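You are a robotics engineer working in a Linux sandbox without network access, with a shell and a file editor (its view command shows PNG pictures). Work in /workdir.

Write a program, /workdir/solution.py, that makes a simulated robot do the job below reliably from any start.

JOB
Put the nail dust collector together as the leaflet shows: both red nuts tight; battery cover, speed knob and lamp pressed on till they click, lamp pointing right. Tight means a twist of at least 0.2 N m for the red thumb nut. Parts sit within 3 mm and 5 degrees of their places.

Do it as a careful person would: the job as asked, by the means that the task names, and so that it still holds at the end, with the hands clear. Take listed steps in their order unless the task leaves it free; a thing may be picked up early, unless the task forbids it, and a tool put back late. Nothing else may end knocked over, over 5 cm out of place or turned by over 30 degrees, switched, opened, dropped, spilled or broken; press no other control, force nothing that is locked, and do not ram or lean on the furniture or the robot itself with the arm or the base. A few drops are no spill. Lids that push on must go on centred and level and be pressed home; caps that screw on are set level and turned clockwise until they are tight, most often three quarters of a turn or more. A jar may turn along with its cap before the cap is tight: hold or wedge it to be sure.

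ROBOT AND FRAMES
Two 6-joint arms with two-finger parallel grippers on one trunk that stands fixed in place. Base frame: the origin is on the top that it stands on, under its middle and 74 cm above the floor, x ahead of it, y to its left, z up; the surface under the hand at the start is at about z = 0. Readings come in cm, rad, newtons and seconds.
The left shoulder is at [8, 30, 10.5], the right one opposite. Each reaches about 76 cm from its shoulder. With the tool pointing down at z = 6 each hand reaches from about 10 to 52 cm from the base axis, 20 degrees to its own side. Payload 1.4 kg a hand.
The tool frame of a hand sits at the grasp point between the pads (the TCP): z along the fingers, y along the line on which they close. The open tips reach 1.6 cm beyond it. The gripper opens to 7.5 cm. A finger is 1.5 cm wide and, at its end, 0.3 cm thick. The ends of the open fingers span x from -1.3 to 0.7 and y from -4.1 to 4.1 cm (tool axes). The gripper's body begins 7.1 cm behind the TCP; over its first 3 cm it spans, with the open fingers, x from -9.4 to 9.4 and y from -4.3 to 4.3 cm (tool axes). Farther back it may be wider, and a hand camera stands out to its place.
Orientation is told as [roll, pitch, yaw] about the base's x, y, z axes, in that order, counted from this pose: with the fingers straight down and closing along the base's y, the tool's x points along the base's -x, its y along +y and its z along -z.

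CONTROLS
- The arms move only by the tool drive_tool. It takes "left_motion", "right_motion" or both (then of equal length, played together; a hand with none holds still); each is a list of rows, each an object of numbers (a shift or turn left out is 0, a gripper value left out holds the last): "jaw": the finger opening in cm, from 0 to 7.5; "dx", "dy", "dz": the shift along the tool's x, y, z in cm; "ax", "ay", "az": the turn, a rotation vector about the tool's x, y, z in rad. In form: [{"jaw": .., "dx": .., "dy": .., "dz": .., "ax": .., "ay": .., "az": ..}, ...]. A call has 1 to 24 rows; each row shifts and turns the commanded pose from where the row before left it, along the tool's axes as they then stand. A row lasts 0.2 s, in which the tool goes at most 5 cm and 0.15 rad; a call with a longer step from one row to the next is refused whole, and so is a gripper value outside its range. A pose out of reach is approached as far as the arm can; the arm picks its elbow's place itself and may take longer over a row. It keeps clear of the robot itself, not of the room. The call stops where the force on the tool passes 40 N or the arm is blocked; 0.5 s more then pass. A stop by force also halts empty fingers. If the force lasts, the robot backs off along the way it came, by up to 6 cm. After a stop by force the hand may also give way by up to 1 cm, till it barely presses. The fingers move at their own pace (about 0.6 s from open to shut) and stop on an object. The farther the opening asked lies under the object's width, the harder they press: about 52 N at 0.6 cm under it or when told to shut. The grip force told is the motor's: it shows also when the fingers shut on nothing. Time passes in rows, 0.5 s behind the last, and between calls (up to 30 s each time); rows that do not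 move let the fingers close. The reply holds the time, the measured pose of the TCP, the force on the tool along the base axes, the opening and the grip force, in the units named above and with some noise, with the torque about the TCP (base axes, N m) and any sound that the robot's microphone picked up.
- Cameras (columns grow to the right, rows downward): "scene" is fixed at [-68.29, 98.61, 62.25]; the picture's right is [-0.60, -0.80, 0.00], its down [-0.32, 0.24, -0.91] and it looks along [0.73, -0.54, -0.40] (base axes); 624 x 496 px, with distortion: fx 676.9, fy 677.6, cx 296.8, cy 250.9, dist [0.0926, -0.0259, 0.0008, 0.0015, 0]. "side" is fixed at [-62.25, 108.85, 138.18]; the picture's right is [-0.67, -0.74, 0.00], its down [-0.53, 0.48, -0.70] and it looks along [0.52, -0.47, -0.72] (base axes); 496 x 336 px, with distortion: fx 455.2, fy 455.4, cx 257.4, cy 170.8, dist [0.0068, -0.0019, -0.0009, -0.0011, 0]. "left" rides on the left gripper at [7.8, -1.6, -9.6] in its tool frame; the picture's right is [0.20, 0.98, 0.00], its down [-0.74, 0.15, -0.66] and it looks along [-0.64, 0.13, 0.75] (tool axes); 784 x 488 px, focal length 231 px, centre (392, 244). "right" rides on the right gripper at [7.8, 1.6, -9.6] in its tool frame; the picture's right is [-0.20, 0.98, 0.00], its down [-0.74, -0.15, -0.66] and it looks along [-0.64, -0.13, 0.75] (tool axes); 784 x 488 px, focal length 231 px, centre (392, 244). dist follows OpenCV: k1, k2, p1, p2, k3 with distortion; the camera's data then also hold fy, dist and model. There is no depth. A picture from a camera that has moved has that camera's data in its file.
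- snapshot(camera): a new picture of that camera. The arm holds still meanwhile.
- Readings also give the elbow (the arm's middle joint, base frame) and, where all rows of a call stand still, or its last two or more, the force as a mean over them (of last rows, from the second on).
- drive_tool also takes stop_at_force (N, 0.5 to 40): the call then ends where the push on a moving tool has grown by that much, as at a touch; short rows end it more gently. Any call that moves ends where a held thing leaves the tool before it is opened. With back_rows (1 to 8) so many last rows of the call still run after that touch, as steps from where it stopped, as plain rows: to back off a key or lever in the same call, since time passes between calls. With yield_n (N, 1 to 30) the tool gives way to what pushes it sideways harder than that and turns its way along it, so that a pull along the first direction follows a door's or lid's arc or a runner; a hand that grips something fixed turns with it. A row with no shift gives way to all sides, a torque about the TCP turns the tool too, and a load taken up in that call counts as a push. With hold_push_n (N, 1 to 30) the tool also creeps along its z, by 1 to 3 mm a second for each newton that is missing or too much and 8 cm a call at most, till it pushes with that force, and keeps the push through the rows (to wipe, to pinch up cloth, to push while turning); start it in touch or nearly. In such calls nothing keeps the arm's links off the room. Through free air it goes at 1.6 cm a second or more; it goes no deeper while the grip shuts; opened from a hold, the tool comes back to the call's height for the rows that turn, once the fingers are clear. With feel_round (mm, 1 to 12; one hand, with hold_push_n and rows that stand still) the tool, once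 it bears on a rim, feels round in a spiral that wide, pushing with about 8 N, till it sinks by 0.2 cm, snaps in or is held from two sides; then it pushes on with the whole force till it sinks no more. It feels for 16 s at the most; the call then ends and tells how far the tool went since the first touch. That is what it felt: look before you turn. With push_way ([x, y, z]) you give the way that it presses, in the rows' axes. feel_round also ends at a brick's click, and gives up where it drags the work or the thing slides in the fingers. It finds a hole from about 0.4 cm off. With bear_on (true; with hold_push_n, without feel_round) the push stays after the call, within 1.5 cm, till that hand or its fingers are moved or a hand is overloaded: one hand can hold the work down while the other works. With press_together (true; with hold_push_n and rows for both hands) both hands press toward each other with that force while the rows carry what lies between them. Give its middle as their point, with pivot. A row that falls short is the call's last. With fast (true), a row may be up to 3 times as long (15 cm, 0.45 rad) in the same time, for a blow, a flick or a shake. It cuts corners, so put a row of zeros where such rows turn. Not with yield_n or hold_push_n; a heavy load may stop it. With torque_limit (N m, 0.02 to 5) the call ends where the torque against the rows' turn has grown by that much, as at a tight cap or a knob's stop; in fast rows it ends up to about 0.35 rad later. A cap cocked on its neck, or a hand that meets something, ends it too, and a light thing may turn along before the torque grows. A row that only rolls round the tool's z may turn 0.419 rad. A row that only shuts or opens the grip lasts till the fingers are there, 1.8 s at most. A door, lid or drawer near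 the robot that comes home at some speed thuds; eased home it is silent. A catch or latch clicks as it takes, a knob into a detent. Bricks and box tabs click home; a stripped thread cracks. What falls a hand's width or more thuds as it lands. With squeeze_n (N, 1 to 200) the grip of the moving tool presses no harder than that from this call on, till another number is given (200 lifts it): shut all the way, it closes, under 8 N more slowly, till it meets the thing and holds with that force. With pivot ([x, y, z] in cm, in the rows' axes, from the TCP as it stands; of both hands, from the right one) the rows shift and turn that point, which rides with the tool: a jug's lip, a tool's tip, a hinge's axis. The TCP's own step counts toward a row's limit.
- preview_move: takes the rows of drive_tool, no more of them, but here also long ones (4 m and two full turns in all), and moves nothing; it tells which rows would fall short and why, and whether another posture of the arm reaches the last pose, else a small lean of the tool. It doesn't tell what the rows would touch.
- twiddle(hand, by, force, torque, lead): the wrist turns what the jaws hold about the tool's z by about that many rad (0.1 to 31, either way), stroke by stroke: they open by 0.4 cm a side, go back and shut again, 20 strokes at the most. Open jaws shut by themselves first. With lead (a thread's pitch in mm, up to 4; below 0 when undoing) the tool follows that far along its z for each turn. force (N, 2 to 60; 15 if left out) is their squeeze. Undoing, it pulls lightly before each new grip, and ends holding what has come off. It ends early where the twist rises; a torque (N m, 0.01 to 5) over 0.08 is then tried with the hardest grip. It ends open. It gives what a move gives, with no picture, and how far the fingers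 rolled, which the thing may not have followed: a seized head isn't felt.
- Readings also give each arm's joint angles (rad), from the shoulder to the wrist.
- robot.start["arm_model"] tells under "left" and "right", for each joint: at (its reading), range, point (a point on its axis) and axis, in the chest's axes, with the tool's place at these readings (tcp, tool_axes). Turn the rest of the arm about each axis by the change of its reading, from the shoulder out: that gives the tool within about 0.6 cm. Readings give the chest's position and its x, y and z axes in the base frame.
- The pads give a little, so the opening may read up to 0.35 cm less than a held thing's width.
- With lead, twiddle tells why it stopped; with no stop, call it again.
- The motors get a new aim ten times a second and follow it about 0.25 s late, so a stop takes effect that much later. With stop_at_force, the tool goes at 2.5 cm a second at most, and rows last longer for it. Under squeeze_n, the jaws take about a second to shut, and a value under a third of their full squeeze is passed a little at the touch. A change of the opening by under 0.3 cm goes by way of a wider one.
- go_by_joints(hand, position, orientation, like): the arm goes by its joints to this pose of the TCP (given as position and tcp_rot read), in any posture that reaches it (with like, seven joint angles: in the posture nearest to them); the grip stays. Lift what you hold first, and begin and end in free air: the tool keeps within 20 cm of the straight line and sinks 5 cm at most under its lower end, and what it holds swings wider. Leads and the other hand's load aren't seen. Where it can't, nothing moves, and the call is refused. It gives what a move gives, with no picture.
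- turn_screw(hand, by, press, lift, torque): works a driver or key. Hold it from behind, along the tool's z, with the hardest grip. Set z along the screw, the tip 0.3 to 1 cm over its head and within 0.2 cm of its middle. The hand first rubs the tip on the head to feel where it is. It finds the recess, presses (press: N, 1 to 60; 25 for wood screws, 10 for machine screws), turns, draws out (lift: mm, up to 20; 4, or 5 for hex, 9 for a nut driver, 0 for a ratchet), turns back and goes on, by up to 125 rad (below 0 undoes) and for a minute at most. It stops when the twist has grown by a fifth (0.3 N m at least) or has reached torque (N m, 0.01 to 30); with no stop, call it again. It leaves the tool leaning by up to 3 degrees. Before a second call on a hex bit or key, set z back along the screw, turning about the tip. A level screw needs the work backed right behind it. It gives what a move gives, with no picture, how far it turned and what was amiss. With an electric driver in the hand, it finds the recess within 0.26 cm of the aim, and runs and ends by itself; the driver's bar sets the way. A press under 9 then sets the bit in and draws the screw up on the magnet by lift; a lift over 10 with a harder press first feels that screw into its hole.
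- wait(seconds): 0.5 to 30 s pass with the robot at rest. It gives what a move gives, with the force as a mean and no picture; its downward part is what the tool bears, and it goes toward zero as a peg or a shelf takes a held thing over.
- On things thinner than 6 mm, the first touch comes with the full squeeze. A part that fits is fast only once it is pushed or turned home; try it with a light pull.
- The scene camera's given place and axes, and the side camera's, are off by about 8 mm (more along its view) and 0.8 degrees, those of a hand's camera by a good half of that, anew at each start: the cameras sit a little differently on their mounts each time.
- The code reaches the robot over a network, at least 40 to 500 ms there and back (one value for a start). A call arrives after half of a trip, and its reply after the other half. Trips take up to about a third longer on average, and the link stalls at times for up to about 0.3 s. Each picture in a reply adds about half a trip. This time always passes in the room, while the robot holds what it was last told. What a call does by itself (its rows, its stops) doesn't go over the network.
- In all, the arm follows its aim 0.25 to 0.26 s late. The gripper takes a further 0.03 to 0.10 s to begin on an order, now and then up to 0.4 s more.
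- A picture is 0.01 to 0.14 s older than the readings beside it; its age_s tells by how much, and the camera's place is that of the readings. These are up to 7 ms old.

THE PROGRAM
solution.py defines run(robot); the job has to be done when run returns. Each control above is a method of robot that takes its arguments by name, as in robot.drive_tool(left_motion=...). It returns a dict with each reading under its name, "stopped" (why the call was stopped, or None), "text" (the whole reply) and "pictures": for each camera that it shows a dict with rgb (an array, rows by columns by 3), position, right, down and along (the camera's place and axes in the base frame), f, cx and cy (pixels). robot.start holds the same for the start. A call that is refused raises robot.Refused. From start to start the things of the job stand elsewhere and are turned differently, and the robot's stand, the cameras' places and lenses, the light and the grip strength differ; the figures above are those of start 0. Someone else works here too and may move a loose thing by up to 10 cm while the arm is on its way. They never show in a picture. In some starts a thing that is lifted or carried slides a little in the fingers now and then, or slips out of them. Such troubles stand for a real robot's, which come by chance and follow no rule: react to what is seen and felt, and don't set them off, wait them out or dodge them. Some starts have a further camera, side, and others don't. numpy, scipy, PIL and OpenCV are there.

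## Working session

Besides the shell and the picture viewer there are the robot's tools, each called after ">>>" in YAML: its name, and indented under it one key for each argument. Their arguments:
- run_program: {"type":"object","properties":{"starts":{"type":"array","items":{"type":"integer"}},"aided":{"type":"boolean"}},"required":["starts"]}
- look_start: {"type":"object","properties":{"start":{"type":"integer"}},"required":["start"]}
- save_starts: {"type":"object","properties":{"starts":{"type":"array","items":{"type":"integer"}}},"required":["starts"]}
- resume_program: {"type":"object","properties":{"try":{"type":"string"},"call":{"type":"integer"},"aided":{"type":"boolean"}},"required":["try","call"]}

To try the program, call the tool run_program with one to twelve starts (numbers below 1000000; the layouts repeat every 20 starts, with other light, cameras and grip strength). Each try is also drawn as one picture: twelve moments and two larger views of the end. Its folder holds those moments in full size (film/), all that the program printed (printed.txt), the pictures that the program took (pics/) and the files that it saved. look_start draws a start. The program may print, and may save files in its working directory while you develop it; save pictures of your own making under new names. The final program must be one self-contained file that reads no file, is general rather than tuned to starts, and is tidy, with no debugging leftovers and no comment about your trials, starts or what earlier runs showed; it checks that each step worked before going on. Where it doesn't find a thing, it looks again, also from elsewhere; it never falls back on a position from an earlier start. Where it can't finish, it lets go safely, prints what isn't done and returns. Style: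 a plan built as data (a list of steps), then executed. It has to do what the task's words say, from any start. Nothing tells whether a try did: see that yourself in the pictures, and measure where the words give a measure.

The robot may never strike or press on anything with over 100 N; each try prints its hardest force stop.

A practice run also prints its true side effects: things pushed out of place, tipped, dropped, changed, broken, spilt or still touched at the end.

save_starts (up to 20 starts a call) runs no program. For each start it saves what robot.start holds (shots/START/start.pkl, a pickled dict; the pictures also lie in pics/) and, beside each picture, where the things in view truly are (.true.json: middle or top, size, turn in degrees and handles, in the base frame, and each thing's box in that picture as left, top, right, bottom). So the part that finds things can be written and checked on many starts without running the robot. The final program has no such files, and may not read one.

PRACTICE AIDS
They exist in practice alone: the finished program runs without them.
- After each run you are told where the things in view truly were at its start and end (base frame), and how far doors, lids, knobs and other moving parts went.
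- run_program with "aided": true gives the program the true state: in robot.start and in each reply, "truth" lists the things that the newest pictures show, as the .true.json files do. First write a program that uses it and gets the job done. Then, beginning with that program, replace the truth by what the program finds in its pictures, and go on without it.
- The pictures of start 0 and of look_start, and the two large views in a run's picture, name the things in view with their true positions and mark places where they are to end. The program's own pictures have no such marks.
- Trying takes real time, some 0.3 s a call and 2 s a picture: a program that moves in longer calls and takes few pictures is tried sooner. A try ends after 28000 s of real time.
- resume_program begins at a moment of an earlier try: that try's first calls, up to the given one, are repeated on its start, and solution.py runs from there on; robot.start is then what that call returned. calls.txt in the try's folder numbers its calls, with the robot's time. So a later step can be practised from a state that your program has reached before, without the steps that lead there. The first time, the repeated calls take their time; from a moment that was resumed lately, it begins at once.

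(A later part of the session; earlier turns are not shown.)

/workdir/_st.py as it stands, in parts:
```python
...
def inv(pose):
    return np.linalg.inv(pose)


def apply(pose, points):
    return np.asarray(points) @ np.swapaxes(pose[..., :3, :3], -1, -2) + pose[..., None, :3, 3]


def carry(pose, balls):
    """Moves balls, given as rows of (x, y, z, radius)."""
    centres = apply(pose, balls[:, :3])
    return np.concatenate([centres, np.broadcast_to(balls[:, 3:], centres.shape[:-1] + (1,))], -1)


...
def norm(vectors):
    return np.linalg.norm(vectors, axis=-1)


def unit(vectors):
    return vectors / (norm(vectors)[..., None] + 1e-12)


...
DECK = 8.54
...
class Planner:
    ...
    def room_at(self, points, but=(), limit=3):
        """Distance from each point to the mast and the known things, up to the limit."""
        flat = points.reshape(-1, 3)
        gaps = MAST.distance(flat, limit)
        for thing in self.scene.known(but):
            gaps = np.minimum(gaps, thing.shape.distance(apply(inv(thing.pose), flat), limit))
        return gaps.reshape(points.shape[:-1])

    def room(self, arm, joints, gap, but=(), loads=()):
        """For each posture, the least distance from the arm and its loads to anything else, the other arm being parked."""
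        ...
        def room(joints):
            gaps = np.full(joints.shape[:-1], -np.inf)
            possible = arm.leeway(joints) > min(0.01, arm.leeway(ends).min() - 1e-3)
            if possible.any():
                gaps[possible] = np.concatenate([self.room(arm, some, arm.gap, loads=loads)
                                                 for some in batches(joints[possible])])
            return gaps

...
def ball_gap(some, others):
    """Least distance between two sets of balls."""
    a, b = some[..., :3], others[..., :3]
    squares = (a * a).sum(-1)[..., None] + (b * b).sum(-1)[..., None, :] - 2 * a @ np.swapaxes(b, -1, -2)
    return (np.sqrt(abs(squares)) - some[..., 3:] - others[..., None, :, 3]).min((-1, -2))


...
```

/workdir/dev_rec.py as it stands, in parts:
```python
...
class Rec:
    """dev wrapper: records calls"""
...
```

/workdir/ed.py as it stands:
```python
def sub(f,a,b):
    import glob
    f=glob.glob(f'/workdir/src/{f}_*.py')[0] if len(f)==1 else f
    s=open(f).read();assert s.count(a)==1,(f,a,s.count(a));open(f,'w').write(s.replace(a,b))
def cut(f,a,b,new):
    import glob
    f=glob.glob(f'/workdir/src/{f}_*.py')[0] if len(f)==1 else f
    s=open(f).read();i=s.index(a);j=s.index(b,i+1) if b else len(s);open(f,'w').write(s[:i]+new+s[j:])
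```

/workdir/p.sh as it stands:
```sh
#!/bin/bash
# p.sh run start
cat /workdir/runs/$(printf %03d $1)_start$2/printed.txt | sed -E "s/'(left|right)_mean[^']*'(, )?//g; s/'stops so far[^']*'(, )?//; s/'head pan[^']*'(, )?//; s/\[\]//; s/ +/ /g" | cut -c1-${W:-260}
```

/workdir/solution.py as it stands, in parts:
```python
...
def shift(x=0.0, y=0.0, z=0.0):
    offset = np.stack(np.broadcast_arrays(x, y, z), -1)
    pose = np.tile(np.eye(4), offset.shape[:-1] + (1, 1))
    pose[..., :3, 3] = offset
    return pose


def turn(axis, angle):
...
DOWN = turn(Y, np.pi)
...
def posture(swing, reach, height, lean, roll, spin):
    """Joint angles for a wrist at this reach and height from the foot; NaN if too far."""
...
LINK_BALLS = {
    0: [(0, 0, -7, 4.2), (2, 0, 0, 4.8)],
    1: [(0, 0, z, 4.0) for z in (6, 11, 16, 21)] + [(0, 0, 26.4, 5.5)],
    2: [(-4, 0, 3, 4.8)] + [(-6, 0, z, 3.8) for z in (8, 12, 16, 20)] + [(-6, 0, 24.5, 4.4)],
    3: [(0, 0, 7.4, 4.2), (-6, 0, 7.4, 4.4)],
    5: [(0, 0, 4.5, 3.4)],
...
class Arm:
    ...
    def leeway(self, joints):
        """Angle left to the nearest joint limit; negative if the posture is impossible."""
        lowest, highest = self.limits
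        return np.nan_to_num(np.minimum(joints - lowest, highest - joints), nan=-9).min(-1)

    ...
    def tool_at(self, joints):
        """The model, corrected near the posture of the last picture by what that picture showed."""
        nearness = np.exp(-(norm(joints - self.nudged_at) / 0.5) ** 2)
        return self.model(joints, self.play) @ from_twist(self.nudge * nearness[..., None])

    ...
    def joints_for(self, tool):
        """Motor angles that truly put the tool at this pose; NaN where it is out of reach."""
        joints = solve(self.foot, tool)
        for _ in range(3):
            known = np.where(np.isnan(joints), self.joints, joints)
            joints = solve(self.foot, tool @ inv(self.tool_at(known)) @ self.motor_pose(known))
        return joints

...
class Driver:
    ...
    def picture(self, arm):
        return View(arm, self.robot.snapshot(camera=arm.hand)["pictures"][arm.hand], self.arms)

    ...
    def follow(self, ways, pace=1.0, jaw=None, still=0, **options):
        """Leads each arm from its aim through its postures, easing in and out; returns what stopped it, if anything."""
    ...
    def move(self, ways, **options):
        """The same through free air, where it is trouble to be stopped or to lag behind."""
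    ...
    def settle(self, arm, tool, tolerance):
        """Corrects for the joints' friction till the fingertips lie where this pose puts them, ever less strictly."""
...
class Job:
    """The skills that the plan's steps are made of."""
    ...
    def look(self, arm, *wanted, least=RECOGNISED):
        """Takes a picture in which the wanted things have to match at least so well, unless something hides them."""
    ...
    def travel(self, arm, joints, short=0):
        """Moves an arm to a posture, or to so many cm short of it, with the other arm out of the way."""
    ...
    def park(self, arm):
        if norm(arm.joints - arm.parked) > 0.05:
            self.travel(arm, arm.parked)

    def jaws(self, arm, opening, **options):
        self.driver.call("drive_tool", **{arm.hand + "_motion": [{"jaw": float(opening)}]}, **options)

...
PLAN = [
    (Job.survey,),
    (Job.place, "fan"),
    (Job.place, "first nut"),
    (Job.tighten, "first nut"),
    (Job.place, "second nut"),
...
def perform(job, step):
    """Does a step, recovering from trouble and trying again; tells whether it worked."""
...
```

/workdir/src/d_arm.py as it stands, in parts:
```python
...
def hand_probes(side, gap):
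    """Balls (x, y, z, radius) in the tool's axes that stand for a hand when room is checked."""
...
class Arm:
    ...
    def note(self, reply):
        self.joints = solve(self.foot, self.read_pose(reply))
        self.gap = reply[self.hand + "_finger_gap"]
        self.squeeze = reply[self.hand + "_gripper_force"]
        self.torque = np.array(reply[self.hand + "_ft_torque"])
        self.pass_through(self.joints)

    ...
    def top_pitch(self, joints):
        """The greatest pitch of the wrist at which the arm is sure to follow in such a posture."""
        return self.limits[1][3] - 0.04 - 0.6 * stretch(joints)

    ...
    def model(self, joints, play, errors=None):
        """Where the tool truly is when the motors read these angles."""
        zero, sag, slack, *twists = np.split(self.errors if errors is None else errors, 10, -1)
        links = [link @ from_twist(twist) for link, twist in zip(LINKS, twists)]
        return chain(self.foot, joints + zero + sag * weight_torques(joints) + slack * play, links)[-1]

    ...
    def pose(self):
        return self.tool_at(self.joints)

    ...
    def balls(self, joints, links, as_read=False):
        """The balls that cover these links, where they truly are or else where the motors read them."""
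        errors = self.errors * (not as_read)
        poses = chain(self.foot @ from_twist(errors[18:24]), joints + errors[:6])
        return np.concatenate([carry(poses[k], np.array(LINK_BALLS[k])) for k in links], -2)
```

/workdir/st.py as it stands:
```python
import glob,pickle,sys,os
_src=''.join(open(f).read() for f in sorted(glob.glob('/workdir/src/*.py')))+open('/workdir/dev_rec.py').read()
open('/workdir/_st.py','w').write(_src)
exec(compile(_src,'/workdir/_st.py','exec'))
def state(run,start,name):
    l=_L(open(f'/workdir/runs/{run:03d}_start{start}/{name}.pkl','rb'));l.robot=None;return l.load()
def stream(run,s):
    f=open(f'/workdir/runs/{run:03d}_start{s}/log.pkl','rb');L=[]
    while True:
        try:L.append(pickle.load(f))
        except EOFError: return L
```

```bash
cd /workdir && for s in 41 42 43 44 45 46; do echo "--- $s"; W=400 bash p.sh 38 $s | awk '/^ #/{n=$1} /TOPPLED/{f=1} f&&/TOPPLED|FOUND|PICK|RELAY|^(place|press on|withdraw)[a-z ]*:|Error|Trouble|=== FAILED/{sub(/T\[.*yaw/,"yaw");print n,substr($0,1,125)}' | awk '{k=$0; sub(/^[^ ]* /,"",k); if(k==p){printf " +"} else {printf "\n%s",$0}; p=k}' | tail -n +2 | head -24; echo; done; grep -c . /tmp/c.txt;  grep -E '!!|ERR|Error' /tmp/c.txt
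```

```text
--- 41
#57 TOPPLED lamp
#57  > lamp PICK right 14 0 2.22 yaw94 tilt95
#59 press on lamp: the lamp is not where it should be
#67  > lamp FOUND [ 0.07 0.06 0.03 0.26 0.16 0.13 0.26 0.09 0.13 0.63 0.62 0.63] [ 38.16 -31.61 1.70] True yaw94 tilt95
#67  > lamp PICK right 52 0 2.22 yaw94 tilt95
#78  > lamp RELAY inf 4.833783473499708 yaw94 tilt95
#86  > lamp PICK left 8 0 2.22 yaw-93 tilt0
#97 press on lamp: the left arm was held up (it lags behind)
#98  > lamp PICK left 16 0 2.22 yaw-93 tilt0
#104 press on lamp: the left arm was held up (it lags behind)
#105  > lamp PICK left 8 0 2.22 yaw-93 tilt0
#150 TOPPLED brush
#150  > brush PICK right 34 0 3.58 yaw137 tilt84
#152 place brush: the brush is not where it should be
#160  > brush FOUND [ 0.13 0.04 0.07 0.63 0.25 0.25] [ 35.30 -25.04 1.18] True yaw137 tilt84
#160  > brush PICK left 45 0 3.58 yaw137 tilt84
#176  > brush RELAY 2.5023842092231217 4.424969626534814 yaw135 tilt83
#184  > brush PICK left 14 0 3.58 yaw-48 tilt0
--- 42
#57 TOPPLED lamp
#57  > lamp PICK right 8 0 2.22 yaw17 tilt101
#59 press on lamp: the lamp is not where it should be
#70  > lamp FOUND [ 0.10 0.11 0.19 0.10 0.08 0.09 0.20 0.07 0.09 0.08 0.26 0.06] [ 9.82 -24.21 1.74] True yaw17 tilt101
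#101  > lamp FOUND [ 0.09 0.07 0.12 0.13 0.12 0.10 0.09 0.10 0.10 0.12 0.10 0.16] [ 41.00 68.20 1.72] True yaw17 tilt101
#101 press on lamp: the lamp is nowhere to be seen
#132  > lamp FOUND [ 0.12 0.10 0.10 0.18 0.12 0.10 0.12 0.11 0.12 0.11 0.06 0.07] [ 49.40 59.40 1.72] True yaw17 tilt101
#132 press on lamp: the lamp is nowhere to be seen
#163  > lamp FOUND [ 0.11 0.11 0.17 0.08 0.10 0.17 0.08 0.11 0.08 0.16 0.10 0.10] [27.40 -7.40 0.00] False yaw17 tilt101
#163 press on lamp: the lamp is nowhere to be seen
#194  > lamp FOUND [ 0.07 0.12 0.12 0.08 0.08 0.19 0.07 0.09 0.09 0.09 0.10 0.06] [ 37.80 59.40 1.72] True yaw17 tilt101
#194 press on lamp: the lamp is nowhere to be seen
#225  > lamp FOUND [ 0.09 0.11 0.12 0.08 0.07 0.18 0.08 0.09 0.09 0.08 0.10 0.07] [ 37.80 59.40 1.72] True yaw17 tilt101
#225 press on lamp: the lamp is nowhere to be seen
#256  > lamp FOUND [ 0.08 0.11 0.10 0.08 0.08 0.17 0.09 0.10 0.10 0.08 0.10 0.07] [ 37.80 59.40 1.72] True yaw17 tilt101
#256 press on lamp: the lamp is nowhere to be seen
#287  > lamp FOUND [ 0.09 0.15 0.12 0.10 0.08 0.16 0.09 0.11 0.10 0.09 0.09 0.07] [ 37.80 59.40 1.72] True yaw17 tilt101
#287 press on lamp: the lamp is nowhere to be seen
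#318  > lamp FOUND [ 0.08 0.13 0.05 0.07 0.08 0.18 0.09 0.12 0.10 0.09 0.07 0.09] [ 37.80 59.40 1.72] True yaw17 tilt101
#318 press on lamp: the lamp is nowhere to be seen
#349  > lamp FOUND [ 0.08 0.13 0.06 0.08 0.08 0.19 0.10 0.10 0.09 0.08 0.08 0.06] [ 37.80 59.40 1.72] True yaw17 tilt101
#349 press on lamp: the lamp is nowhere to be seen
#380  > lamp FOUND [ 0.09 0.13 0.05 0.08 0.08 0.15 0.09 0.11 0.10 0.07 0.07 0.10] [ 37.80 59.40 1.72] True yaw17 tilt101
#380 press on lamp: the lamp is nowhere to be seen

--- 43
#56 TOPPLED lamp
#56  > lamp PICK right 16 0 2.22 yaw11 tilt95
#58 press on lamp: the lamp is not where it should be
#66  > lamp FOUND [ 0.19 0.05 0.09 0.12 0.10 0.18 0.30 0.31 0.17 0.70 0.70 0.11] [ 33.83 -38.05 1.77] True yaw11 tilt95
#66  > lamp PICK right 52 0 2.22 yaw11 tilt95
#78  > lamp RELAY inf 5.000486320302808 yaw11 tilt95
#85  > lamp PICK right 16 0 2.22 yaw-25 tilt0
#127 TOPPLED brush
#127  > brush PICK right 14 0 3.58 yaw85 tilt84
#129 place brush: the brush is not where it should be
#137  > brush FOUND [ 0.09 0.14 0.05 0.61 0.19 0.19] [ 35.14 -39.11 1.16] True yaw85 tilt84
#137  > brush PICK right 45 0 3.58 yaw85 tilt84
#148  > brush RELAY 2.5407806343925303 4.2403376035123035 yaw85 tilt83
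#155  > brush PICK right 14 0 3.58 yaw176 tilt0
--- 44
#57 TOPPLED lamp
#57  > lamp PICK right 0 0 2.22 yaw-19 tilt88
#59 press on lamp: the lamp is not where it should be
#69  > lamp FOUND [ 0.08 0.06 0.09 0.14 0.15 0.06 0.15 0.18 0.07 0.36 0.11 0.47] [ 16.53 -25.07 1.72] True yaw-19 tilt88
#69 press on lamp: the lamp or its seat is out of reach + + + + + + + + + +
#69 === FAILED 12
#87 TOPPLED brush
#87  > brush PICK left 21 0 3.58 yaw-170 tilt84
#89 place brush: the brush is not where it should be
#99  > brush FOUND [ 0.09 0.08 0.52 0.24 0.24] [ 15.98 3.29 1.15] True yaw-170 tilt84
#99  > brush PICK right 59 0 3.58 yaw-170 tilt84
#110  > brush RELAY inf 4.445528363731644 yaw-172 tilt83
#118  > brush PICK left 21 0 3.58 yaw54 tilt0
#124 place brush: the brush is not where it should be
#133  > brush FOUND [ 0.72 0.72 0.72 0.14 0.17 0.15] [ 44.22 -13.55 0.00] False yaw49 tilt0
#133  > brush PICK left 34 0 3.58 yaw49 tilt0
--- 45
#57 TOPPLED lamp
#57  > lamp PICK right 0 0 2.22 yaw-24 tilt95
#59 press on lamp: the lamp is not where it should be
#69  > lamp FOUND [ 0.15 0.07 0.05 0.46 0.10 0.10 0.15 0.20 0.06 0.62 0.61 0.61] [ 28.12 -25.18 1.73] True yaw-24 tilt95
#69  > lamp PICK right 52 0 2.22 yaw-24 tilt95
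#80  > lamp RELAY inf 4.57239612254328 yaw-24 tilt95
#87  > lamp PICK left 8 0 2.22 yaw-92 tilt0
#136 TOPPLED brush
#136  > brush PICK left 21 0 3.58 yaw61 tilt84
#138 place brush: the brush is not where it should be
#147  > brush FOUND [ 0.10 0.09 0.57 0.32 0.13] [ 15.25 8.21 1.18] True yaw61 tilt84
#147  > brush PICK left 52 0 3.58 yaw61 tilt84
#159 place brush: the brush is not where it should be
#161  > brush RELAY 2.866882724904065 4.391798837462041 yaw62 tilt84
#169  > brush PICK left 21 0 3.58 yaw-95 tilt0
--- 46
#58 TOPPLED lamp
#58  > lamp PICK left 0 0 2.22 yaw86 tilt95
#60 press on lamp: the lamp is not where it should be
#69  > lamp FOUND [ 0.04 0.04 0.05 0.17 0.09 0.22 0.14 0.10 0.04 0.54 0.54 0.53] [ 24.89 -12.77 1.65] True yaw86 tilt95
#69  > lamp PICK right 52 0 2.22 yaw86 tilt95
#80  > lamp RELAY inf 4.577075120134113 yaw85 tilt95
#88  > lamp PICK left 0 0 2.22 yaw-46 tilt0
#138 TOPPLED brush
#138  > brush PICK left 14 0 3.58 yaw-174 tilt84
#140 place brush: the brush is not where it should be
#149  > brush FOUND [ 0.07 0.06 0.02 0.54 0.18 0.18] [29.04 -6.58 1.15] True yaw-174 tilt84
#149  > brush PICK right 59 0 3.58 yaw-174 tilt84
#161  > brush RELAY 2.509772314817368 4.248794650355344 yaw-174 tilt83
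#168  > brush PICK left 14 0 3.58 yaw-121 tilt0
24
```

```bash
cd /workdir && W=200 bash p.sh 38 41 | awk '/^ #8[67] /{f=1} f{print} /^ #113/{exit}' | cut -c1-200; W=200 bash p.sh 38 45 | grep -E "#(15[5-9]|16[01]) " | cut -c1-220
```

```text
 #86 t198.5 r [ 16.21 20.86 7.63] F [0.4, 4.1, -1.6] [0.03, -0.05, -0.05] g 3.09 0.0 
 look #87 nudge [-0.01 0.02 -0.02 -0.09 0.08 -0.13] housing 0.83/0.35/451| filter 0.79/0.30/664| nut 0.77/0.45/419| lamp 0.61/0.04/199[ 0.02 -0.51 -0.00 0.00 0.00 0.36]
 > lamp PICK left 8 0 2.22 T[ 8.95 -28.90] z-8.59 yaw-93 tilt0
 #88 t205.6 r [ 31.82 -46.22 27.03] F [1.2, -0.9, 0.2] [0.0, -0.01, -0.01] g 3.09 0.1 
 #89 t207.7 r [ 18.91 -49.87 24.05] F [1.4, -2.1, 2.2] [0.02, 0.0, 0.0] g 3.09 0.0 
 #90 t210.7 l [ 20.69 27.75 14.69] F [2.1, 1.1, 3.0] [0.01, 0.05, -0.01] g 7.5 0.1 
 #91 t212.2 l [ 20.63 27.65 14.74] F [1.3, 0.4, 0.6] [-0.01, 0.03, 0.01] g 4.0 0.1 
 look #92 nudge [-0.00 0.01 0.00 0.27 -0.09 0.02] housing 0.91/0.62/2227| filter 0.92/0.94/950| lamp 0.79/0.42/373[-0.05 0.28 0.00 0.00 0.00 -0.11]
 #93 t215.4 l [ 18.90 26.17 6.59] F [-1.2, 0.9, 1.5] [0.0, 0.04, -0.04] g 4.0 0.0 
 look #94 nudge [ 0.04 -0.04 0.01 0.26 -0.06 -0.05] housing 0.89/0.75/1030| filter 0.91/0.88/933| lamp 0.88/0.55/631[-0.05 0.06 0.00 0.00 0.00 0.33]
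 #95 t218.3 l [ 17.22 24.63 4.26] F [1.5, 2.3, 4.0] [-0.07, -0.48, 0.27] g 3.98 0.1 
 look #96 nudge [-0.07 0.01 -0.03 0.28 -0.26 -0.09] housing 0.84/0.89/874| filter 0.81/0.61/565| nut 0.79/0.78/114| lamp 0.88/0.46/640[ 0.03 -0.05 -0.00 0.00 0.00 -0.19]
 #97 t220.4 l [ 17.12 24.58 4.20] F [1.3, 4.4, 8.8] [-0.1, -0.77, 0.33] g 3.98 0.1 
press on lamp: the left arm was held up (it lags behind)
 #98 t225.8 l [ 18.88 49.82 23.45] F [2.1, 1.2, 2.3] [-0.03, 0.0, -0.01] g 4.0 0.0 
 > lamp PICK left 16 0 2.22 T[ 8.95 -28.90] z-8.59 yaw-93 tilt0
 #99 t229.3 l [ 21.74 27.75 13.79] F [3.5, 2.5, 1.7] [0.03, 0.02, -0.06] g 4.0 0.0 
 #100 t230.5 l [ 21.71 27.67 13.80] F [1.3, 0.4, 0.2] [-0.02, 0.03, -0.06] g 4.0 0.1 
 look #101 nudge [-0.03 0.01 0.04 0.15 -0.03 0.05] housing 0.87/0.62/2194| filter 0.88/0.96/1002| lamp 0.80/0.54/349
 #102 t233.8 l [ 18.48 25.91 6.68] F [0.5, -0.3, 0.8] [0.02, 0.06, 0.01] g 4.0 0.1 
 look #103 nudge [ 0.08 0.02 0.04 0.15 -0.05 0.18] housing 0.86/0.75/835| filter 0.90/0.93/836| nut 0.79/0.82/129| lamp 0.78/0.60/529
 #104 t236.8 l [ 18.51 24.75 5.15] F [1.7, 9.9, 17.9] [-0.15, -1.65, 0.73] g 3.94 0.1 
press on lamp: the left arm was held up (it lags behind)
 #105 t241.8 l [ 18.63 49.54 23.06] F [0.5, 1.7, 3.7] [-0.1, 0.02, -0.02] g 4.0 0.1 
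 > lamp PICK left 8 0 2.22 T[ 8.95 -28.90] z-8.59 yaw-93 tilt0
 #106 t245.6 l [ 21.14 26.62 14.35] F [1.6, 1.2, 1.2] [-0.01, -0.01, -0.03] g 4.0 0.0 
 #107 t246.7 l [ 21.13 26.61 14.35] F [0.7, 1.5, 0.5] [0.03, -0.03, -0.02] g 4.0 0.0 
 look #108 nudge [-0.07 0.02 0.06 -0.00 -0.00 -0.10] housing 0.90/0.65/1764| filter 0.93/0.75/1426| rest 0.98/0.48/214| knob 0.88/0.50/68| nut 0.84/0.25/33| lamp 0.78/0.55/347
 #109 t249.8 l [ 18.97 25.16 6.44] F [0.5, 1.1, 0.9] [0.06, 0.02, -0.05] g 4.0 0.0 
 look #110 nudge [ 0.03 0.04 0.01 0.17 -0.08 0.06] housing 0.87/0.68/1104| filter 0.92/0.68/1631| nut 0.85/0.84/210| lamp 0.80/0.53/622
 #111 t252.7 l [ 15.74 24.23 3.88] F [0.3, 0.6, 0.0] [0.03, -0.03, -0.03] g 4.0 0.0 
 look #112 nudge [ 0.01 0.05 -0.01 0.23 -0.14 0.13] housing 0.90/0.84/746| filter 0.90/0.27/726| nut 0.62/0.69/334| lamp 0.92/0.47/598
 #113 t254.8 l [ 15.70 24.31 3.89] F [-0.8, 0.6, 0.3] [-0.04, -0.05, 0.02] g 4.0 0.2 
 #155 t329.7 l [ 17.58 12.40 4.01] F [1.0, 1.1, 1.1] [0.04, 0.02, -0.03] g 5.36 0.1 
 look #156 nudge [ 0.04 0.04 -0.02 -0.19 -0.02 -0.08] housing 0.50/0.33/367| fan 0.66/0.70/318| brush 0.54/0.90/201
 #157 t331.6 l [ 17.40 12.36 3.62] F [0.3, 1.6, 1.5] [0.0, 0.01, -0.02] g 5.36 0.1 
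 #158 t333.3 l [ 17.42 12.40 3.50] F [-0.4, 0.4, 0.4] [0.01, 0.02, 0.01] g 3.4 57.2 {'squeeze_n': 200} 
 #159 t334.8 l [ 17.45 12.49 5.40] F [2.0, -1.0, 1.6] [0.08, -0.03, -0.02] g 3.4 56.6 
 look #160 nudge [-0.07 0.02 -0.08 0.07 -0.19 -0.32] housing 0.73/0.55/653| fan 0.65/0.73/350| battery 0.36/0.04/10| brush 0.43/0.95/164[-0.16 0.06 -0.06 -0.02 0.21 0.38]
 #161 t336.7 l [ 17.44 12.46 5.49] F [-1.9, -1.1, -0.1] [0.04, 0.01, 0.01] g 3.4 57.5 {'squeeze_n': 200} 
```

```bash
cd /workdir && cat > t60.py <<'E'
exec(open('st.py').read())
job=state(38,41,'s12');L=stream(38,41);a=job.arms[0];sc=job.scene;pl=job.planner;p=job.parts['lamp'];p.found=False
for n in (93,95,97,102,104,111):
    a.note(L[n][2]);j=a.joints;probes=hand_probes(1,4.0);hand=carry(a.model(j[None],0),probes)[0]
    d=pl.room_at(hand[:,:3],[p],8)-hand[:,3];k=d.argmin()
    print(n,j,'room',pl.room(a,j[None],4.0,[p]),'hand',d.min(),probes[k],hand[k],'z',a.pose[:3,2],'x',a.pose[:3,0],'own',ball_gap(hand,a.balls(j,(0,1))),'top',a.top_pitch(j),L[n][2]['text'].split('joints allow')[-1][:0])
    B=a.balls(j,(1,2,3,5));d=pl.room_at(B[:,:3],[p],12)-B[:,3];print('   links',d.min(),B[d.argmin()])
print(a.limits)
E
python t60.py; python lk.py 38 41 96,103 1; grep -n "def hand_solids" -B22 -A24 src/d_arm.py | cut -c1-150
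```

```text
93 [-0.03 -0.24  2.31  1.21  0.07 -0.54] room [ 1.90] hand 1.896799017804831 [-5.60 -3.80 -4.80  0.00] [ 26.38  25.80  10.53   0.00] z [-0.12 -0.07 -0.99] x [-0.85 -0.50  0.14] own 4.494502737301187 top 1.4949999999999999 
   links 5.673900660813297 [ 24.49  28.93  17.71   3.40]
95 [-0.13 -0.33  2.46  1.11  0.08 -0.65] room [ 1.22] hand 1.223656537850399 [-7.20 -4.90 -6.30  0.00] [ 26.58  24.40   9.86   0.00] z [-0.08 -0.07 -0.99] x [-0.85 -0.52  0.10] own 2.2563968563266927 top 1.4949999999999999 
   links 3.5691797485599843 [ 22.28  27.43  15.60   3.40]
97 [-0.13 -0.33  2.46  1.10  0.07 -0.65] room [ 1.21] hand 1.2124846671530438 [-7.20 -4.90 -6.30  0.00] [ 26.45  24.24   9.85   0.00] z [-0.07 -0.07 -1.00] x [-0.85 -0.51  0.10] own 2.171588503096496 top 1.4949999999999999 
   links 3.53792316925113 [ 22.16  27.31  15.57   3.40]
102 [ 0.01 -0.11  2.26  1.27  0.14 -0.48] room [ 0.86] hand 0.8628850399577228 [-5.60 -3.80 -4.80  0.00] [ 26.51  25.85   9.50   0.00] z [-0.26 -0.14 -0.96] x [-0.82 -0.49  0.29] own 4.706407812262884 top 1.4949999999999999 
   links 4.594901487640607 [ 25.60  29.50  16.63   3.40]
104 [-0.04 -0.21  2.37  1.15  0.14 -0.57] room [ 1.31] hand 1.3066467241310775 [-5.60 -3.80 -4.80  0.00] [ 26.10  24.91   8.91   0.00] z [-0.14 -0.14 -0.98] x [-0.83 -0.52  0.19] own 3.913113561584601 top 1.4949999999999999 
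   links 3.8801753136689965 [ 24.26  28.41  15.91   3.40]
111 [-0.24 -0.27  2.45  1.12  0.08 -0.48] room [ 2.09] hand 2.6548529140927037 [-7.20 -4.90 -6.30  0.00] [ 25.02  21.37   8.95   0.00] z [-0.15 -0.04 -0.99] x [-0.95 -0.26  0.15] own 2.424320901304192 top 1.4949999999999999 
   links 2.822432569436281 [ 22.08  25.52  14.86   3.40]
(array([-2.58, -1.53,  0.47, -1.52, -1.53, -2.03]), array([ 2.58,  2.05,  3.05,  1.53,  1.53,  2.06]))
25-ERROR_UNITS = np.ravel([[DEG] * 6] * 3 + [[1, 1, 1, DEG, DEG, DEG]] * 7)
26-TYPICAL_ERRORS = ERROR_UNITS * np.ravel(
27-    [[0, 0.4, -0.1, 0, 0, 0], [0, 0.01, 0.05, 0.43, 0.96, 0], [-0.11, -0.03, -0.01, -0.01, -0.02, 0],
28-     [0.25, 0, -0.4, 0, -0.9, 0]] + [[0] * 6] * 5 + [[0.07, 0, -0.2, 0, 0, 0]])
29-ERROR_DEVIATIONS = ERROR_UNITS * np.ravel(
30-    [[0.4, 0.5, 0.6, 2.3, 1.6, 3], [0, 0.03, 0.03, 0.06, 0.08, 0], [0.03] * 6, [1, 0.45, 0.25, 0.25, 0.3, 0]]
31-    + [[0.12, 0.04, 0.12, 0.1, 0.1, 0.1]] * 5 + [[0.1, 0.05, 0.1, 0.17, 0.15, 0.4]])
32-
33-
34-def finger_outline(side, gap):
35-    """The edges of both fingers as a hand's own camera sees them."""
36-    blade = [(0.48, 2.28, -4.81), (0.48, 0.74, -1.13), (0.46, 0.26, 1.6), (0.43, 0, 1.6), (-0.79, 0, 1.57),
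37-             (-4.09, 0, -2.83)]
38-    strokes = [(-side, [(-1.01, 2.48, -6.11), (0.53, 2.5, -6.09)] + blade), (-side, [(0.53, 2.5, -6.09), (0.51, 0, -6.22)]),
39-               (side, [(0.3, 2.47, -6.18)] + blade), (side, [(0.56, -3.5, -6.32), (0.57, -1.4, -6.32)])]
40-    shape = Shape(0.22)
41-    for sign, stroke in strokes:
42-        for start, end in itertools.pairwise((np.array(stroke) + [0, gap / 2, 0]) * [1, sign, 1]):
43-            shape.line(start, end)
44-    return shape
45-
46-
47:def hand_solids(gap):
48-    """(shape, pose in the tool's axes) of the palm and the fingers."""
49-    return [(PALM, np.eye(4))] + [(FINGER, np.diag([1, side, 1, 1]) @ shift(y=gap / 2)) for side in (1, -1)]
50-
51-
52-def hand_probes(side, gap):
53-    """Balls (x, y, z, radius) in the tool's axes that stand for a hand when room is checked."""
54-    levels = np.array([FINGER_TIP, FINGER_WAIST, FINGER_ROOT])
55-    finger = np.vstack([*np.linspace(levels[0], levels[1], 4)[:-1], *np.linspace(levels[1], levels[2], 4)]) + [0, gap / 2, 0]
56-    palm = lattice(np.linspace(-7.2, 0.6, 5), np.linspace(-1, 1, 9) * max(4.9, gap / 2 + 2.5), [-6.3])
57-    points = np.vstack([finger, finger * [1, -1, 1], palm])
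58-    return np.vstack([np.c_[points, np.zeros(len(points))], (8.4, -1.7 * side, -10.3, 2.1), (4, 0, -10.5, 1.5)])
59-
60-
61-def weight_torques(joints):
62-    """Torque of the arm's own weight on each joint, in N m."""
63-    poses = chain(np.eye(4), joints)
64-    at, along = [pose[..., :3, 3] for pose in poses], poses[6][..., :3, Z]
65-    masses = ((1, 1.4, (at[1] + at[2]) / 2), (2, 1.0, (at[2] + at[3]) / 2), (3, 0.47, (at[3] + at[4]) / 2),
66-              (4, 0.4, at[4] + 3 * along), (5, 0.6, at[4] + 8 * along))
67-    return np.stack([sum((np.cross(centre - at[j], [0, 0, -0.098 * kg]) * poses[j][..., :3, axis]).sum(-1)
68-                         for link, kg, centre in masses if link >= j) for j, axis in enumerate(AXES)], -1)
69-
70-
71-def camera_pose(picture):
```

View /workdir/v/a.png

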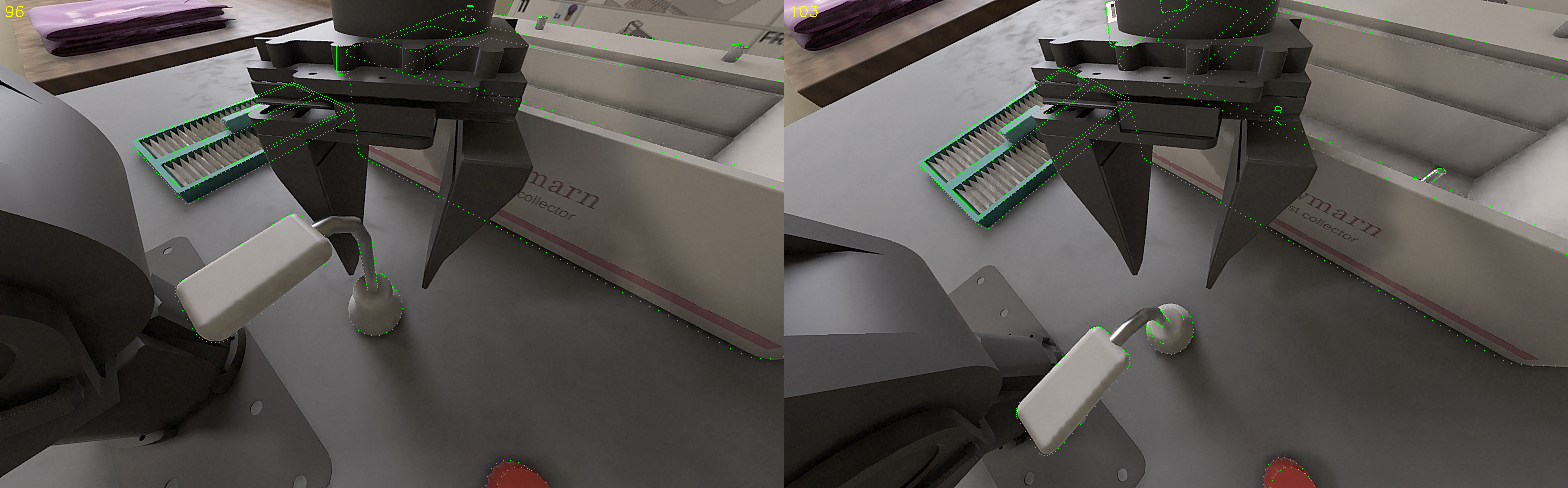

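```bash
cd /workdir && sed -n 1,24p src/d_arm.py; cat > t61.py <<'E'
exec(open('st.py').read())
job=state(38,41,'s12');L=stream(38,41);a=job.arms[0];sc=job.scene;pl=job.planner;p=job.parts['lamp'];p.found=False
job=state(38,41,'s13');a=job.arms[0];H=job.housing
print('housing',H.pose[:3,3])
for n in (93,95,97,102,104,111):
    o=L[n][2];a.note(o);F=np.array(o['left_force']);T=np.array(o['left_ft_torque']);P=a.pose
    print(n,'F',F,'Ftool',P[:3,:3].T@F,'tcp',P[:3,3])
    e=apply(inv(P)@H.pose,np.c_[np.linspace(-8,4,7),np.full(7,H.shape.points[:,1].min()),np.full(7,DECK)])
    print('   edge in tool',*e)
    if norm(F)>4:
        r=np.cross(F,T)/(F@F)*100;print('   line',*[P[:3,:3].T@(r+l*unit(F)) for l in (2,4,6,8,10)])
E
python t61.py
```

```text
# ---------------------------------------------------------------- the arms

TIP = 1.6
MAX_JAW = 7.5
STICKING = 0.35 * DEG
FINGER_TIP = [[0.46, 0, 1.6], [0.46, 0.26, 1.6], [-0.8, 0, 1.6], [-0.8, 0.26, 1.6]]
FINGER_WAIST = [[0.48, 0, -1.13], [0.48, 0.74, -1.13], [-2.8, 0, -1.13], [-2.8, 0.4, -1.13]]
FINGER_ROOT = [[0.5, 0, -4.8], [0.5, 2.3, -4.8], [-5.6, 0, -4.8], [-5.6, 1.8, -4.8]]
FINGER = (Shape().solid(FINGER_TIP + FINGER_WAIST).solid(FINGER_WAIST + FINGER_ROOT)
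          .solid(box(3.7, 1.25, -6.9, -4.8, at=(-3.15, 1.25))))
PALM = Shape().solid(box(3.9, 4.9, -10, -6.3, at=(-3.3, 0)))
# Balls (x, y, z, radius) that cover the links, by their place in the chain.
LINK_BALLS = {
    0: [(0, 0, -7, 4.2), (2, 0, 0, 4.8)],
    1: [(0, 0, z, 4.0) for z in (6, 11, 16, 21)] + [(0, 0, 26.4, 5.5)],
    2: [(-4, 0, 3, 4.8)] + [(-6, 0, z, 3.8) for z in (8, 12, 16, 20)] + [(-6, 0, 24.5, 4.4)],
    3: [(0, 0, 7.4, 4.2), (-6, 0, 7.4, 4.4)],
    5: [(0, 0, 4.5, 3.4)],
    6: [(-3, -3.5, -6, 4.8), (-3, 3.5, -6, 4.8), (-1, -3.8, -1, 2.6), (-1, 3.8, -1, 2.6), (8, 0, -10.3, 3), (4, 0, -10.5, 1.5)],
}
FEET = np.array([(6.7, 30 * side + y, 4.7, 4.2) for side in SIDES.values() for y in np.linspace(-7.7, 7.7, 9)])
MAST = Shape().solid(lathe((5.5, 0), (5, 6))).solid([ring(3.5, 3.5, 3.5, 6), ring(3.5, 3.5, 3.5, 60, (-15, 0))])
# Errors of such an arm, typical and their deviation: the joints' zeros, their sag per N m and
# their play (degrees); then the twists of the foot, of five links and of the tool (cm, degrees).
housing [ 37.78  22.90   0.08]
93 F [-1.20  0.90  1.50] Ftool [ 0.77  1.38 -1.41] tcp [ 19.07  25.97   6.52]
   edge in tool [-8.71 -0.54 -3.31] [-7.83 -2.33 -3.18] [-6.95 -4.12 -3.06] [-6.07 -5.91 -2.93] [-5.20 -7.71 -2.80] [-4.32 -9.50 -2.68] [ -3.44 -11.29  -2.55]
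95 F [ 1.50  2.30  4.00] Ftool [-2.08  1.08 -4.25] tcp [ 17.41  24.41   4.21]
   edge in tool [-10.81  -0.39  -5.49] [-9.88 -2.16 -5.36] [-8.96 -3.93 -5.24] [-8.04 -5.70 -5.11] [-7.12 -7.47 -4.98] [-6.20 -9.24 -4.85] [ -5.28 -11.01  -4.73]
   line [-8.70 -7.68  0.03] [-9.55 -7.24 -1.72] [-10.41  -6.79  -3.47] [-11.27  -6.35  -5.22] [-12.13  -5.91  -6.97]
97 F [ 1.30  4.40  8.80] Ftool [-2.55  2.89 -9.15] tcp [ 17.31  24.35   4.15]
   edge in tool [-10.95  -0.27  -5.51] [-10.05  -2.05  -5.38] [-9.15 -3.83 -5.26] [-8.25 -5.61 -5.13] [-7.35 -7.40 -5.01] [-6.45 -9.18 -4.88] [ -5.54 -10.96  -4.76]
   line [-7.00 -4.87 -1.75] [-7.52 -4.29 -3.59] [-8.03 -3.71 -5.44] [-8.55 -3.13 -7.28] [-9.06 -2.55 -9.12]
102 F [ 0.50 -0.30  0.80] Ftool [-0.04 -0.51 -0.85] tcp [ 18.67  25.71   6.54]
   edge in tool [-8.54 -0.47 -4.75] [-7.69 -2.27 -4.51] [-6.85 -4.06 -4.26] [-6.00 -5.86 -4.02] [-5.15 -7.65 -3.77] [-4.30 -9.44 -3.53] [ -3.45 -11.24  -3.28]
104 F [  1.70   9.90  17.90] Ftool [ -3.23   6.62 -19.16] tcp [ 18.70  24.58   5.08]
   edge in tool [-9.27 -0.03 -5.37] [-8.35 -1.79 -5.11] [-7.43 -3.55 -4.86] [-6.51 -5.31 -4.60] [-5.60 -7.07 -4.35] [-4.68 -8.83 -4.09] [ -3.76 -10.59  -3.84]
   line [-7.15 -4.82 -2.60] [-7.47 -4.17 -4.47] [-7.78 -3.53 -6.33] [-8.10 -2.88 -8.20] [ -8.41  -2.24 -10.07]
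111 F [ 0.30  0.60  0.00] Ftool [-0.44  0.50 -0.07] tcp [ 15.91  23.96   3.78]
   edge in tool [-11.61   2.92  -6.67] [-11.22   0.96  -6.60] [-10.84  -1.01  -6.53] [-10.46  -2.97  -6.46] [-10.08  -4.93  -6.39] [-9.69 -6.89 -6.31] [-9.31 -8.85 -6.24]
```

```bash
cd /workdir && sed -n 1,46p src/b_kinematics.py; grep -n "def joints_for" -A12 src/d_arm.py; grep -n "class View" -A32 src/e_vision.py
```

```text
# ---------------------------------------------------------------- kinematics

SIDES = {"left": 1, "right": -1}
LINKS = shift(*np.array([[0, 0, 0], [2, 0, 0], [0, 0, 26.4], [-6, 0, 24.5], [0, 0, 7.4], [0, 0, 0],
                         [4.4, 0, 16.63]]).T)
AXES = (Z, Y, Y, Y, X, Z)
LOWEST = np.array([-2.58, -1.535, 0.47, -1.535, -1.535, -2.059])
HIGHEST = np.array([2.58, 2.059, 3.054, 1.535, 1.535, 2.059])
STIFFNESS = np.array([80, 80, 80, 10, 10, 10])
DOWN = turn(Y, np.pi)


def chain(foot, joints, links=LINKS):
    """The poses of the six joints and of the tool."""
    poses = [foot]
    for link, axis, angle in zip(links, AXES, np.moveaxis(joints, -1, 0)):
        poses.append(poses[-1] @ link @ turn(axis, angle))
    return poses[1:] + [poses[-1] @ links[6]]


def posture(swing, reach, height, lean, roll, spin):
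    """Joint angles for a wrist at this reach and height from the foot; NaN if too far."""
    upper, fore = LINKS[2, Z, 3], norm(LINKS[3, :3, 3])
    x = reach - LINKS[1, X, 3] - LINKS[4, Z, 3] * np.sin(lean)
    z = height + LINKS[4, Z, 3] * np.cos(lean)
    cosine = (x * x + z * z - upper ** 2 - fore ** 2) / (2 * upper * fore)
    bend = np.arccos(np.where(abs(cosine) < 1, cosine, np.nan))
    shoulder = np.arctan2(x, z) - np.arctan2(fore * np.sin(bend), upper + fore * cosine)
    elbow = bend - np.arctan2(LINKS[3, X, 3], LINKS[3, Z, 3])
    return np.stack(np.broadcast_arrays(swing, shoulder, elbow, np.pi - lean - shoulder - elbow, roll, spin), -1)


def solve(foot, tool):
    """Joint angles at which the motors read this tool pose."""
    wrist = inv(foot) @ tool @ inv(LINKS[6])
    x, y, z = np.moveaxis(wrist[..., :3, 3], -1, 0)
    swing = np.arctan2(y, x)
    m = turn(Z, -swing) @ wrist
    return posture(swing, np.hypot(x, y), z, np.arctan2(m[..., X, Z], -m[..., Z, Z]),
                   np.arcsin(np.clip(-m[..., Y, Z], -1, 1)), np.arctan2(m[..., Y, X], m[..., Y, Y]))


def stretch(joints):
    """How near the arm is to straight, where a small shift of the tool turns the joints far."""
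    return np.maximum(0.8 - joints[..., 2], 0)

140:    def joints_for(self, tool):
141-        """Motor angles that truly put the tool at this pose; NaN where it is out of reach."""
142-        joints = solve(self.foot, tool)
143-        for _ in range(3):
144-            known = np.where(np.isnan(joints), self.joints, joints)
145-            joints = solve(self.foot, tool @ inv(self.tool_at(known)) @ self.motor_pose(known))
146-        return joints
147-
148-    def rough_joints_for(self, tool):
149-        """The same within a degree, quickly."""
150-        zero, _, _, foot, *_, tip = np.split(self.errors, 10)
151-        return solve(self.foot @ from_twist(foot), tool @ inv(from_twist(tip))) - zero
152-
47:class View:
48-    """One picture of a hand camera, with the state of the arms when it was taken."""
49-
50-    def __init__(self, arm, picture, arms):
51-        self.arm, self.rgb, self.focal = arm, picture["rgb"], picture["f"]
52-        self.centre = np.array([picture["cx"], picture["cy"]]) - 0.5
53-        self.size = np.array(self.rgb.shape[1::-1])
54-        self.joints = arm.joints
55-        self.play, self.nudge = arm.play, np.zeros(6)
56-        self.own_hand = hand_solids(arm.gap)
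57-        self.balls = np.vstack([each.balls(each.joints, [k for k in LINK_BALLS if k < 6 or each is not arm]) for each in arms])
58-        table = apply(inv(self.camera), lattice(np.arange(5, 68, 3.0), np.arange(-60, 61, 3.0), [0]))
59-        table = sample(self.rgb, self.project(table)[None])[0][~self.hides(table)]
60-        self.table_tone = float(np.log(np.median(table if len(table) > 20 else self.rgb) + 5))
61-
62-    @property
63-    def tool(self):
64-        return self.arm.model(self.joints, self.play) @ from_twist(self.nudge)
65-
66-    @property
67-    def camera(self):
68-        return self.tool @ self.arm.mount
69-
70-    def tones(self):
71-        """The picture on a scale on which equal contrasts give equal steps."""
72-        return cv2.LUT(self.rgb, np.log(np.arange(256, dtype=np.float32) + 60))
73-
74-    def project(self, points):
75-        return points[..., :2] / np.maximum(points[..., 2:], 0.01) * self.focal + self.centre
76-
77-    def rays(self, pixels):
78-        return unit(np.c_[(pixels - self.centre) / self.focal, np.ones(len(pixels))])
79-
```

```bash
cd /workdir && cat > x16.py <<'E'

def run(robot):
    R=Rec(robot);job=Job(R);perform(job,PLAN[0]);l,r=job.arms;g=np.random.default_rng(0);out=[]
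    P=shift(26,2,20);job.jaws(l,4)
    job.travel(l,l.joints_for(P@turn(Z,-1)@shift(-4.4)@DOWN))
    best=(-9,None)
    for j in np.array([posture(*x) for x in g.uniform([-.3,14,18,.5,-1,-1],[1.2,30,32,1.5,1,1],(6000,6))]):
        if not r.leeway(j)>.1: continue
        C=r.tool_at(j)@r.mount;q=apply(inv(C),[[26,2,26]])[0];d=norm(q)
        gap=ball_gap(r.balls(j,LINK_BALLS),np.array([[26,2,26,13.]]))
        if gap>2: best=max(best,(unit(q)@unit(np.array([0,-.35,1]))-.02*d-.03*abs(C[2,3]-26),tuple(j)))
    job.driver.move({r:np.array(best[1])})
    for yaw in (-2.6,-2.0,-1.5,-.9,-.3,.3,.8):
        j=l.joints_for(P@turn(Z,yaw)@shift(-4.4)@DOWN)
        j[3]=min(j[3],1.48)
        if not l.leeway(j)>0: print('no',j);continue
        job.driver.move({l:j});v=job.driver.picture(r);out.append(dict(rgb=v.rgb,camera=v.camera,f=v.focal,tool=l.pose,gap=l.gap,balls=l.balls(l.joints,(2,3,5))))
    _pk.dump(out,open('hand.pkl','wb'))
    job.driver.move({r:r.parked});job.park(l)
    H=job.housing.pose;y0=job.housing.shape.points[:,1].min()
    for yaw,d in [(0,6.3),(0,7.5),(0,8.3),(0,9.1),(0,9.9),(.55,8.5),(.55,9.5),(.55,10.5),(-.55,8.5),(-.55,9.5),(-.55,10.5),(-1.57,4.4),(-1.57,5.2),(-1.57,6)]:
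        T=lambda z:job.housing.pose@shift(3,y0-d,z)@turn(Z,np.pi/2+yaw)@DOWN
        try:
            job.travel(l,l.joints_for(T(6.2)));job.look(l);job.driver.settle(l,T(6.2),.15);hit=False
            for z in np.arange(5.6,1.7,-.25):
                job.driver.follow({l:l.joints_for(T(z))});o=R._r.wait(seconds=.5)
                if norm(np.array(o['left_force']))>5.5: hit=True;break
            q=inv(job.housing.pose)@l.pose;F=np.array(o['left_force']);r0=np.cross(F,o['left_ft_torque'])/(F@F)*100
            print('PROBE',yaw,d,'hit',hit,'d',y0-q[1,3],'behind',DECK-q[2,3],'F',l.pose[:3,:3].T@F,'r0',l.pose[:3,:3].T@r0)
            job.driver.follow({l:l.joints_for(T(6.5))})
        except Trouble as e: print('PROBE',yaw,d,e)
    print(' '*1500)
E
sed -i 's/P=shift(26,2,20);/P=shift(26,2,16.5);/; s/\[26,2,26\]/[26,2,23]/; s/\[26,2,26,13.\]/[26,2,23,13.]/; s/C\[2,3\]-26/C[2,3]-23/; s/\[-.3,14,18,/[-.3,14,14,/' x16.py; cat src/*.py dev_rec.py x16.py > solution.py
```

```text
(no output)
```

>>> run_program:
  starts: [41]
  aided: true

```text
start 41: the program crashed; ended at 96 s after 42 calls; force stops 0; side effects: none; picture: runs/039_start41/film.png
truly, at the start (base frame, cm): dust collector housing middle [37.7, 23.0, 4.8], turned -86.0 degrees; fan unit middle [21.2, -11.6, 2.0], turned -168.0 degrees; pleated filter middle [20.7, 50.1, 1.3], turned -177.0 degrees; metal grille middle [51.4, 56.1, 0.9], turned -38.0 degrees; battery pack middle [22.2, -25.7, 1.2], turned -78.0 degrees; dust brush middle [51.5, -33.1, 3.4], turned -72.0 degrees; wrist rest middle [49.3, -11.5, 1.7], turned -90.0 degrees; red thumb nut middle [14.1, 14.0, 0.8], turned -74.0 degrees; red thumb nut middle [65.1, -7.3, 0.8], turned -32.0 degrees; battery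 cover middle [37.4, -12.3, 0.9], turned 75.0 degrees; speed knob middle [36.6, -1.4, 0.9], turned -129.0 degrees; clip-on lamp middle [43.7, -26.9, 4.9], turned -12.0 degrees; dust collector leaflet middle [63.1, 18.8, 13.3], turned -90.0 degrees
truly, at the end (base frame, cm): dust collector housing middle [37.7, 23.0, 4.8], turned -86.0 degrees; fan unit middle [21.2, -11.6, 2.0], turned -168.0 degrees; pleated filter middle [20.7, 50.1, 1.3], turned -177.0 degrees; metal grille middle [51.4, 56.1, 0.9], turned -38.0 degrees; battery pack middle [22.2, -25.7, 1.2], turned -78.0 degrees; dust brush middle [51.5, -33.1, 3.4], turned -72.0 degrees; wrist rest middle [49.3, -11.5, 1.7], turned -90.0 degrees; red thumb nut middle [14.1, 14.0, 0.8], turned -74.0 degrees; red thumb nut middle [65.1, -7.3, 0.8], turned -32.0 degrees; battery cover middle [37.4, -12.3, 0.9], turned 75.0 degrees; speed knob middle [36.6, -1.4, 0.9], turned -129.0 degrees; clip-on lamp middle [43.7, -26.9, 4.9], turned -12.0 degrees; sealed white polish bottle middle [-17.4, -46.3, 2.9], turned -158.0 degrees; sealed teal polish bottle middle [-17.4, -39.3, 3.6], turned -169.0 degrees
.64  25.89  30.40] F [-0.6, -1.2, -2.1] [0.03, 0.0, 0.01] g 7.5 0.0   
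  #35 t53.8 l [ 37.06   3.68  30.54] F [-0.7, 0.4, -0.2] [0.0, 0.0, 0.01] g 7.5 0.1   
  #38 t58.0 l [16.75 -9.17 30.83] F [1.9, -1.6, 2.2] [0.05, -0.02, -0.03] g 7.5 0.0   
   > housing FOUND [ 0.71  0.71  0.71] [ 37.56  23.09   0.20] False 
   > leaflet FOUND [ 0.81  0.84  0.84] [ 63.36  18.79   0.23] False 
   > filter FOUND [ 0.81  0.81  0.82] [ 21.00  49.74   0.07] False T[-28.22 -12.59] z-5.20 yaw-91 tilt0
   > grille FOUND [ 0.61  0.61  0.61] [ 51.52  55.86   0.02] False T[-32.06  18.45] z-7.93 yaw48 tilt0
   > fan FOUND [ 0.59  0.12  0.10] [ 21.40 -11.40   0.00] False T[ 33.36 -16.40] z-0.90 yaw-82 tilt0
   > battery cover FOUND [ 0.85  0.85  0.85] [ 37.59 -11.99   0.02] False T[48.84 -0.29] z-8.54 yaw161 tilt0
   > battery FOUND [ 0.70  0.71  0.70] [ 22.45 -25.37   0.00] False T[ 61.15 -16.38] z-7.52 yaw8 tilt0
   > brush FOUND [ 0.69] [ 51.72 -32.62   0.01] False T[ 43.28   4.91] z-7.52 yaw14 tilt0
   > wrist rest FOUND [ 0.77  0.78  0.78] [ 49.40 -11.27   0.00] False T[ 35.23   2.05] z-8.54 yaw-4 tilt0
   > speed knob FOUND [ 0.72  0.05  0.00] [36.66 -1.40  0.00] False T[ 10.61   2.64] z-8.59 yaw-43 tilt0
   > first nut FOUND [ 0.71  0.45  0.71] [ 14.47  14.11   0.01] False T[ 13.27 -21.70] z-3.30 yaw12 tilt0
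   > second nut FOUND [ 0.45  0.45] [65.29 -6.93  0.00] False T[ 26.20  27.69] z-3.30 yaw54 tilt0
   > lamp FOUND [ 0.71  0.16  0.13] [ 42.31 -26.13   0.00] False T[62.19 -3.05] z-8.59 yaw74 tilt0
  #41 t94.5 l [ 18.48  50.00  23.85] F [1.4, 0.5, 3.0] [-0.05, 0.0, 0.0] g 7.5 0.0   
  #42 t95.8 l [ 18.45  50.02  23.85] F [0.3, 0.6, 0.1] [-0.01, -0.03, -0.01] g 4.0 0.1   ['left_mean force: [-0.25, 0.09, -0.03]', 'right_mean force: [0.47, -0.69, 1.2]']
Traceback (most recent call last):
  File "solution.py", line 2041, in run
    job.travel(l,l.joints_for(P@turn(Z,-1)@shift(-4.4)@DOWN))
    ~~~~~~~~~~^^^^^^^^^^^^^^^^^^^^^^^^^^^^^^^^^^^^^^^^^^^^^^^
  File "solution.py", line 1619, in travel
    postures, paces = self.planner.route(arm, joints)
                      ~~~~~~~~~~~~~~~~~~^^^^^^^^^^^^^
  File "solution.py", line 1212, in route
    raise Trouble("a pose is out of the %s arm's reach" % arm.hand)
<run_path>.Trouble: a pose is out of the left arm's reach
```

```bash
cd /workdir && python - <<'E'
from ed import *
f='x16.py'
sub(f,"job.travel(l,l.joints_for(P@turn(Z,-1)@shift(-4.4)@DOWN))","job.travel(l,posture(-.95,32,22,.15,0,0));M=apply(l.pose,[[-4.4,0,-7]])[0]")
sub(f,"[[26,2,23]]","[M]");sub(f,"[[26,2,23,13.]]","[[*M,12.]]");sub(f,"C[2,3]-23","C[2,3]-M[2]")
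sub(f,"(-2.6,-2.0,-1.5,-.9,-.3,.3,.8)","(-1.95,-1.3,-.65,0,.65,1.3,1.95)")
sub(f,"j=l.joints_for(P@turn(Z,yaw)@shift(-4.4)@DOWN)","j=posture(-.95,32,22,.15,0,yaw)")
E
cat src/*.py dev_rec.py x16.py > solution.py
```

```text
(no output)
```

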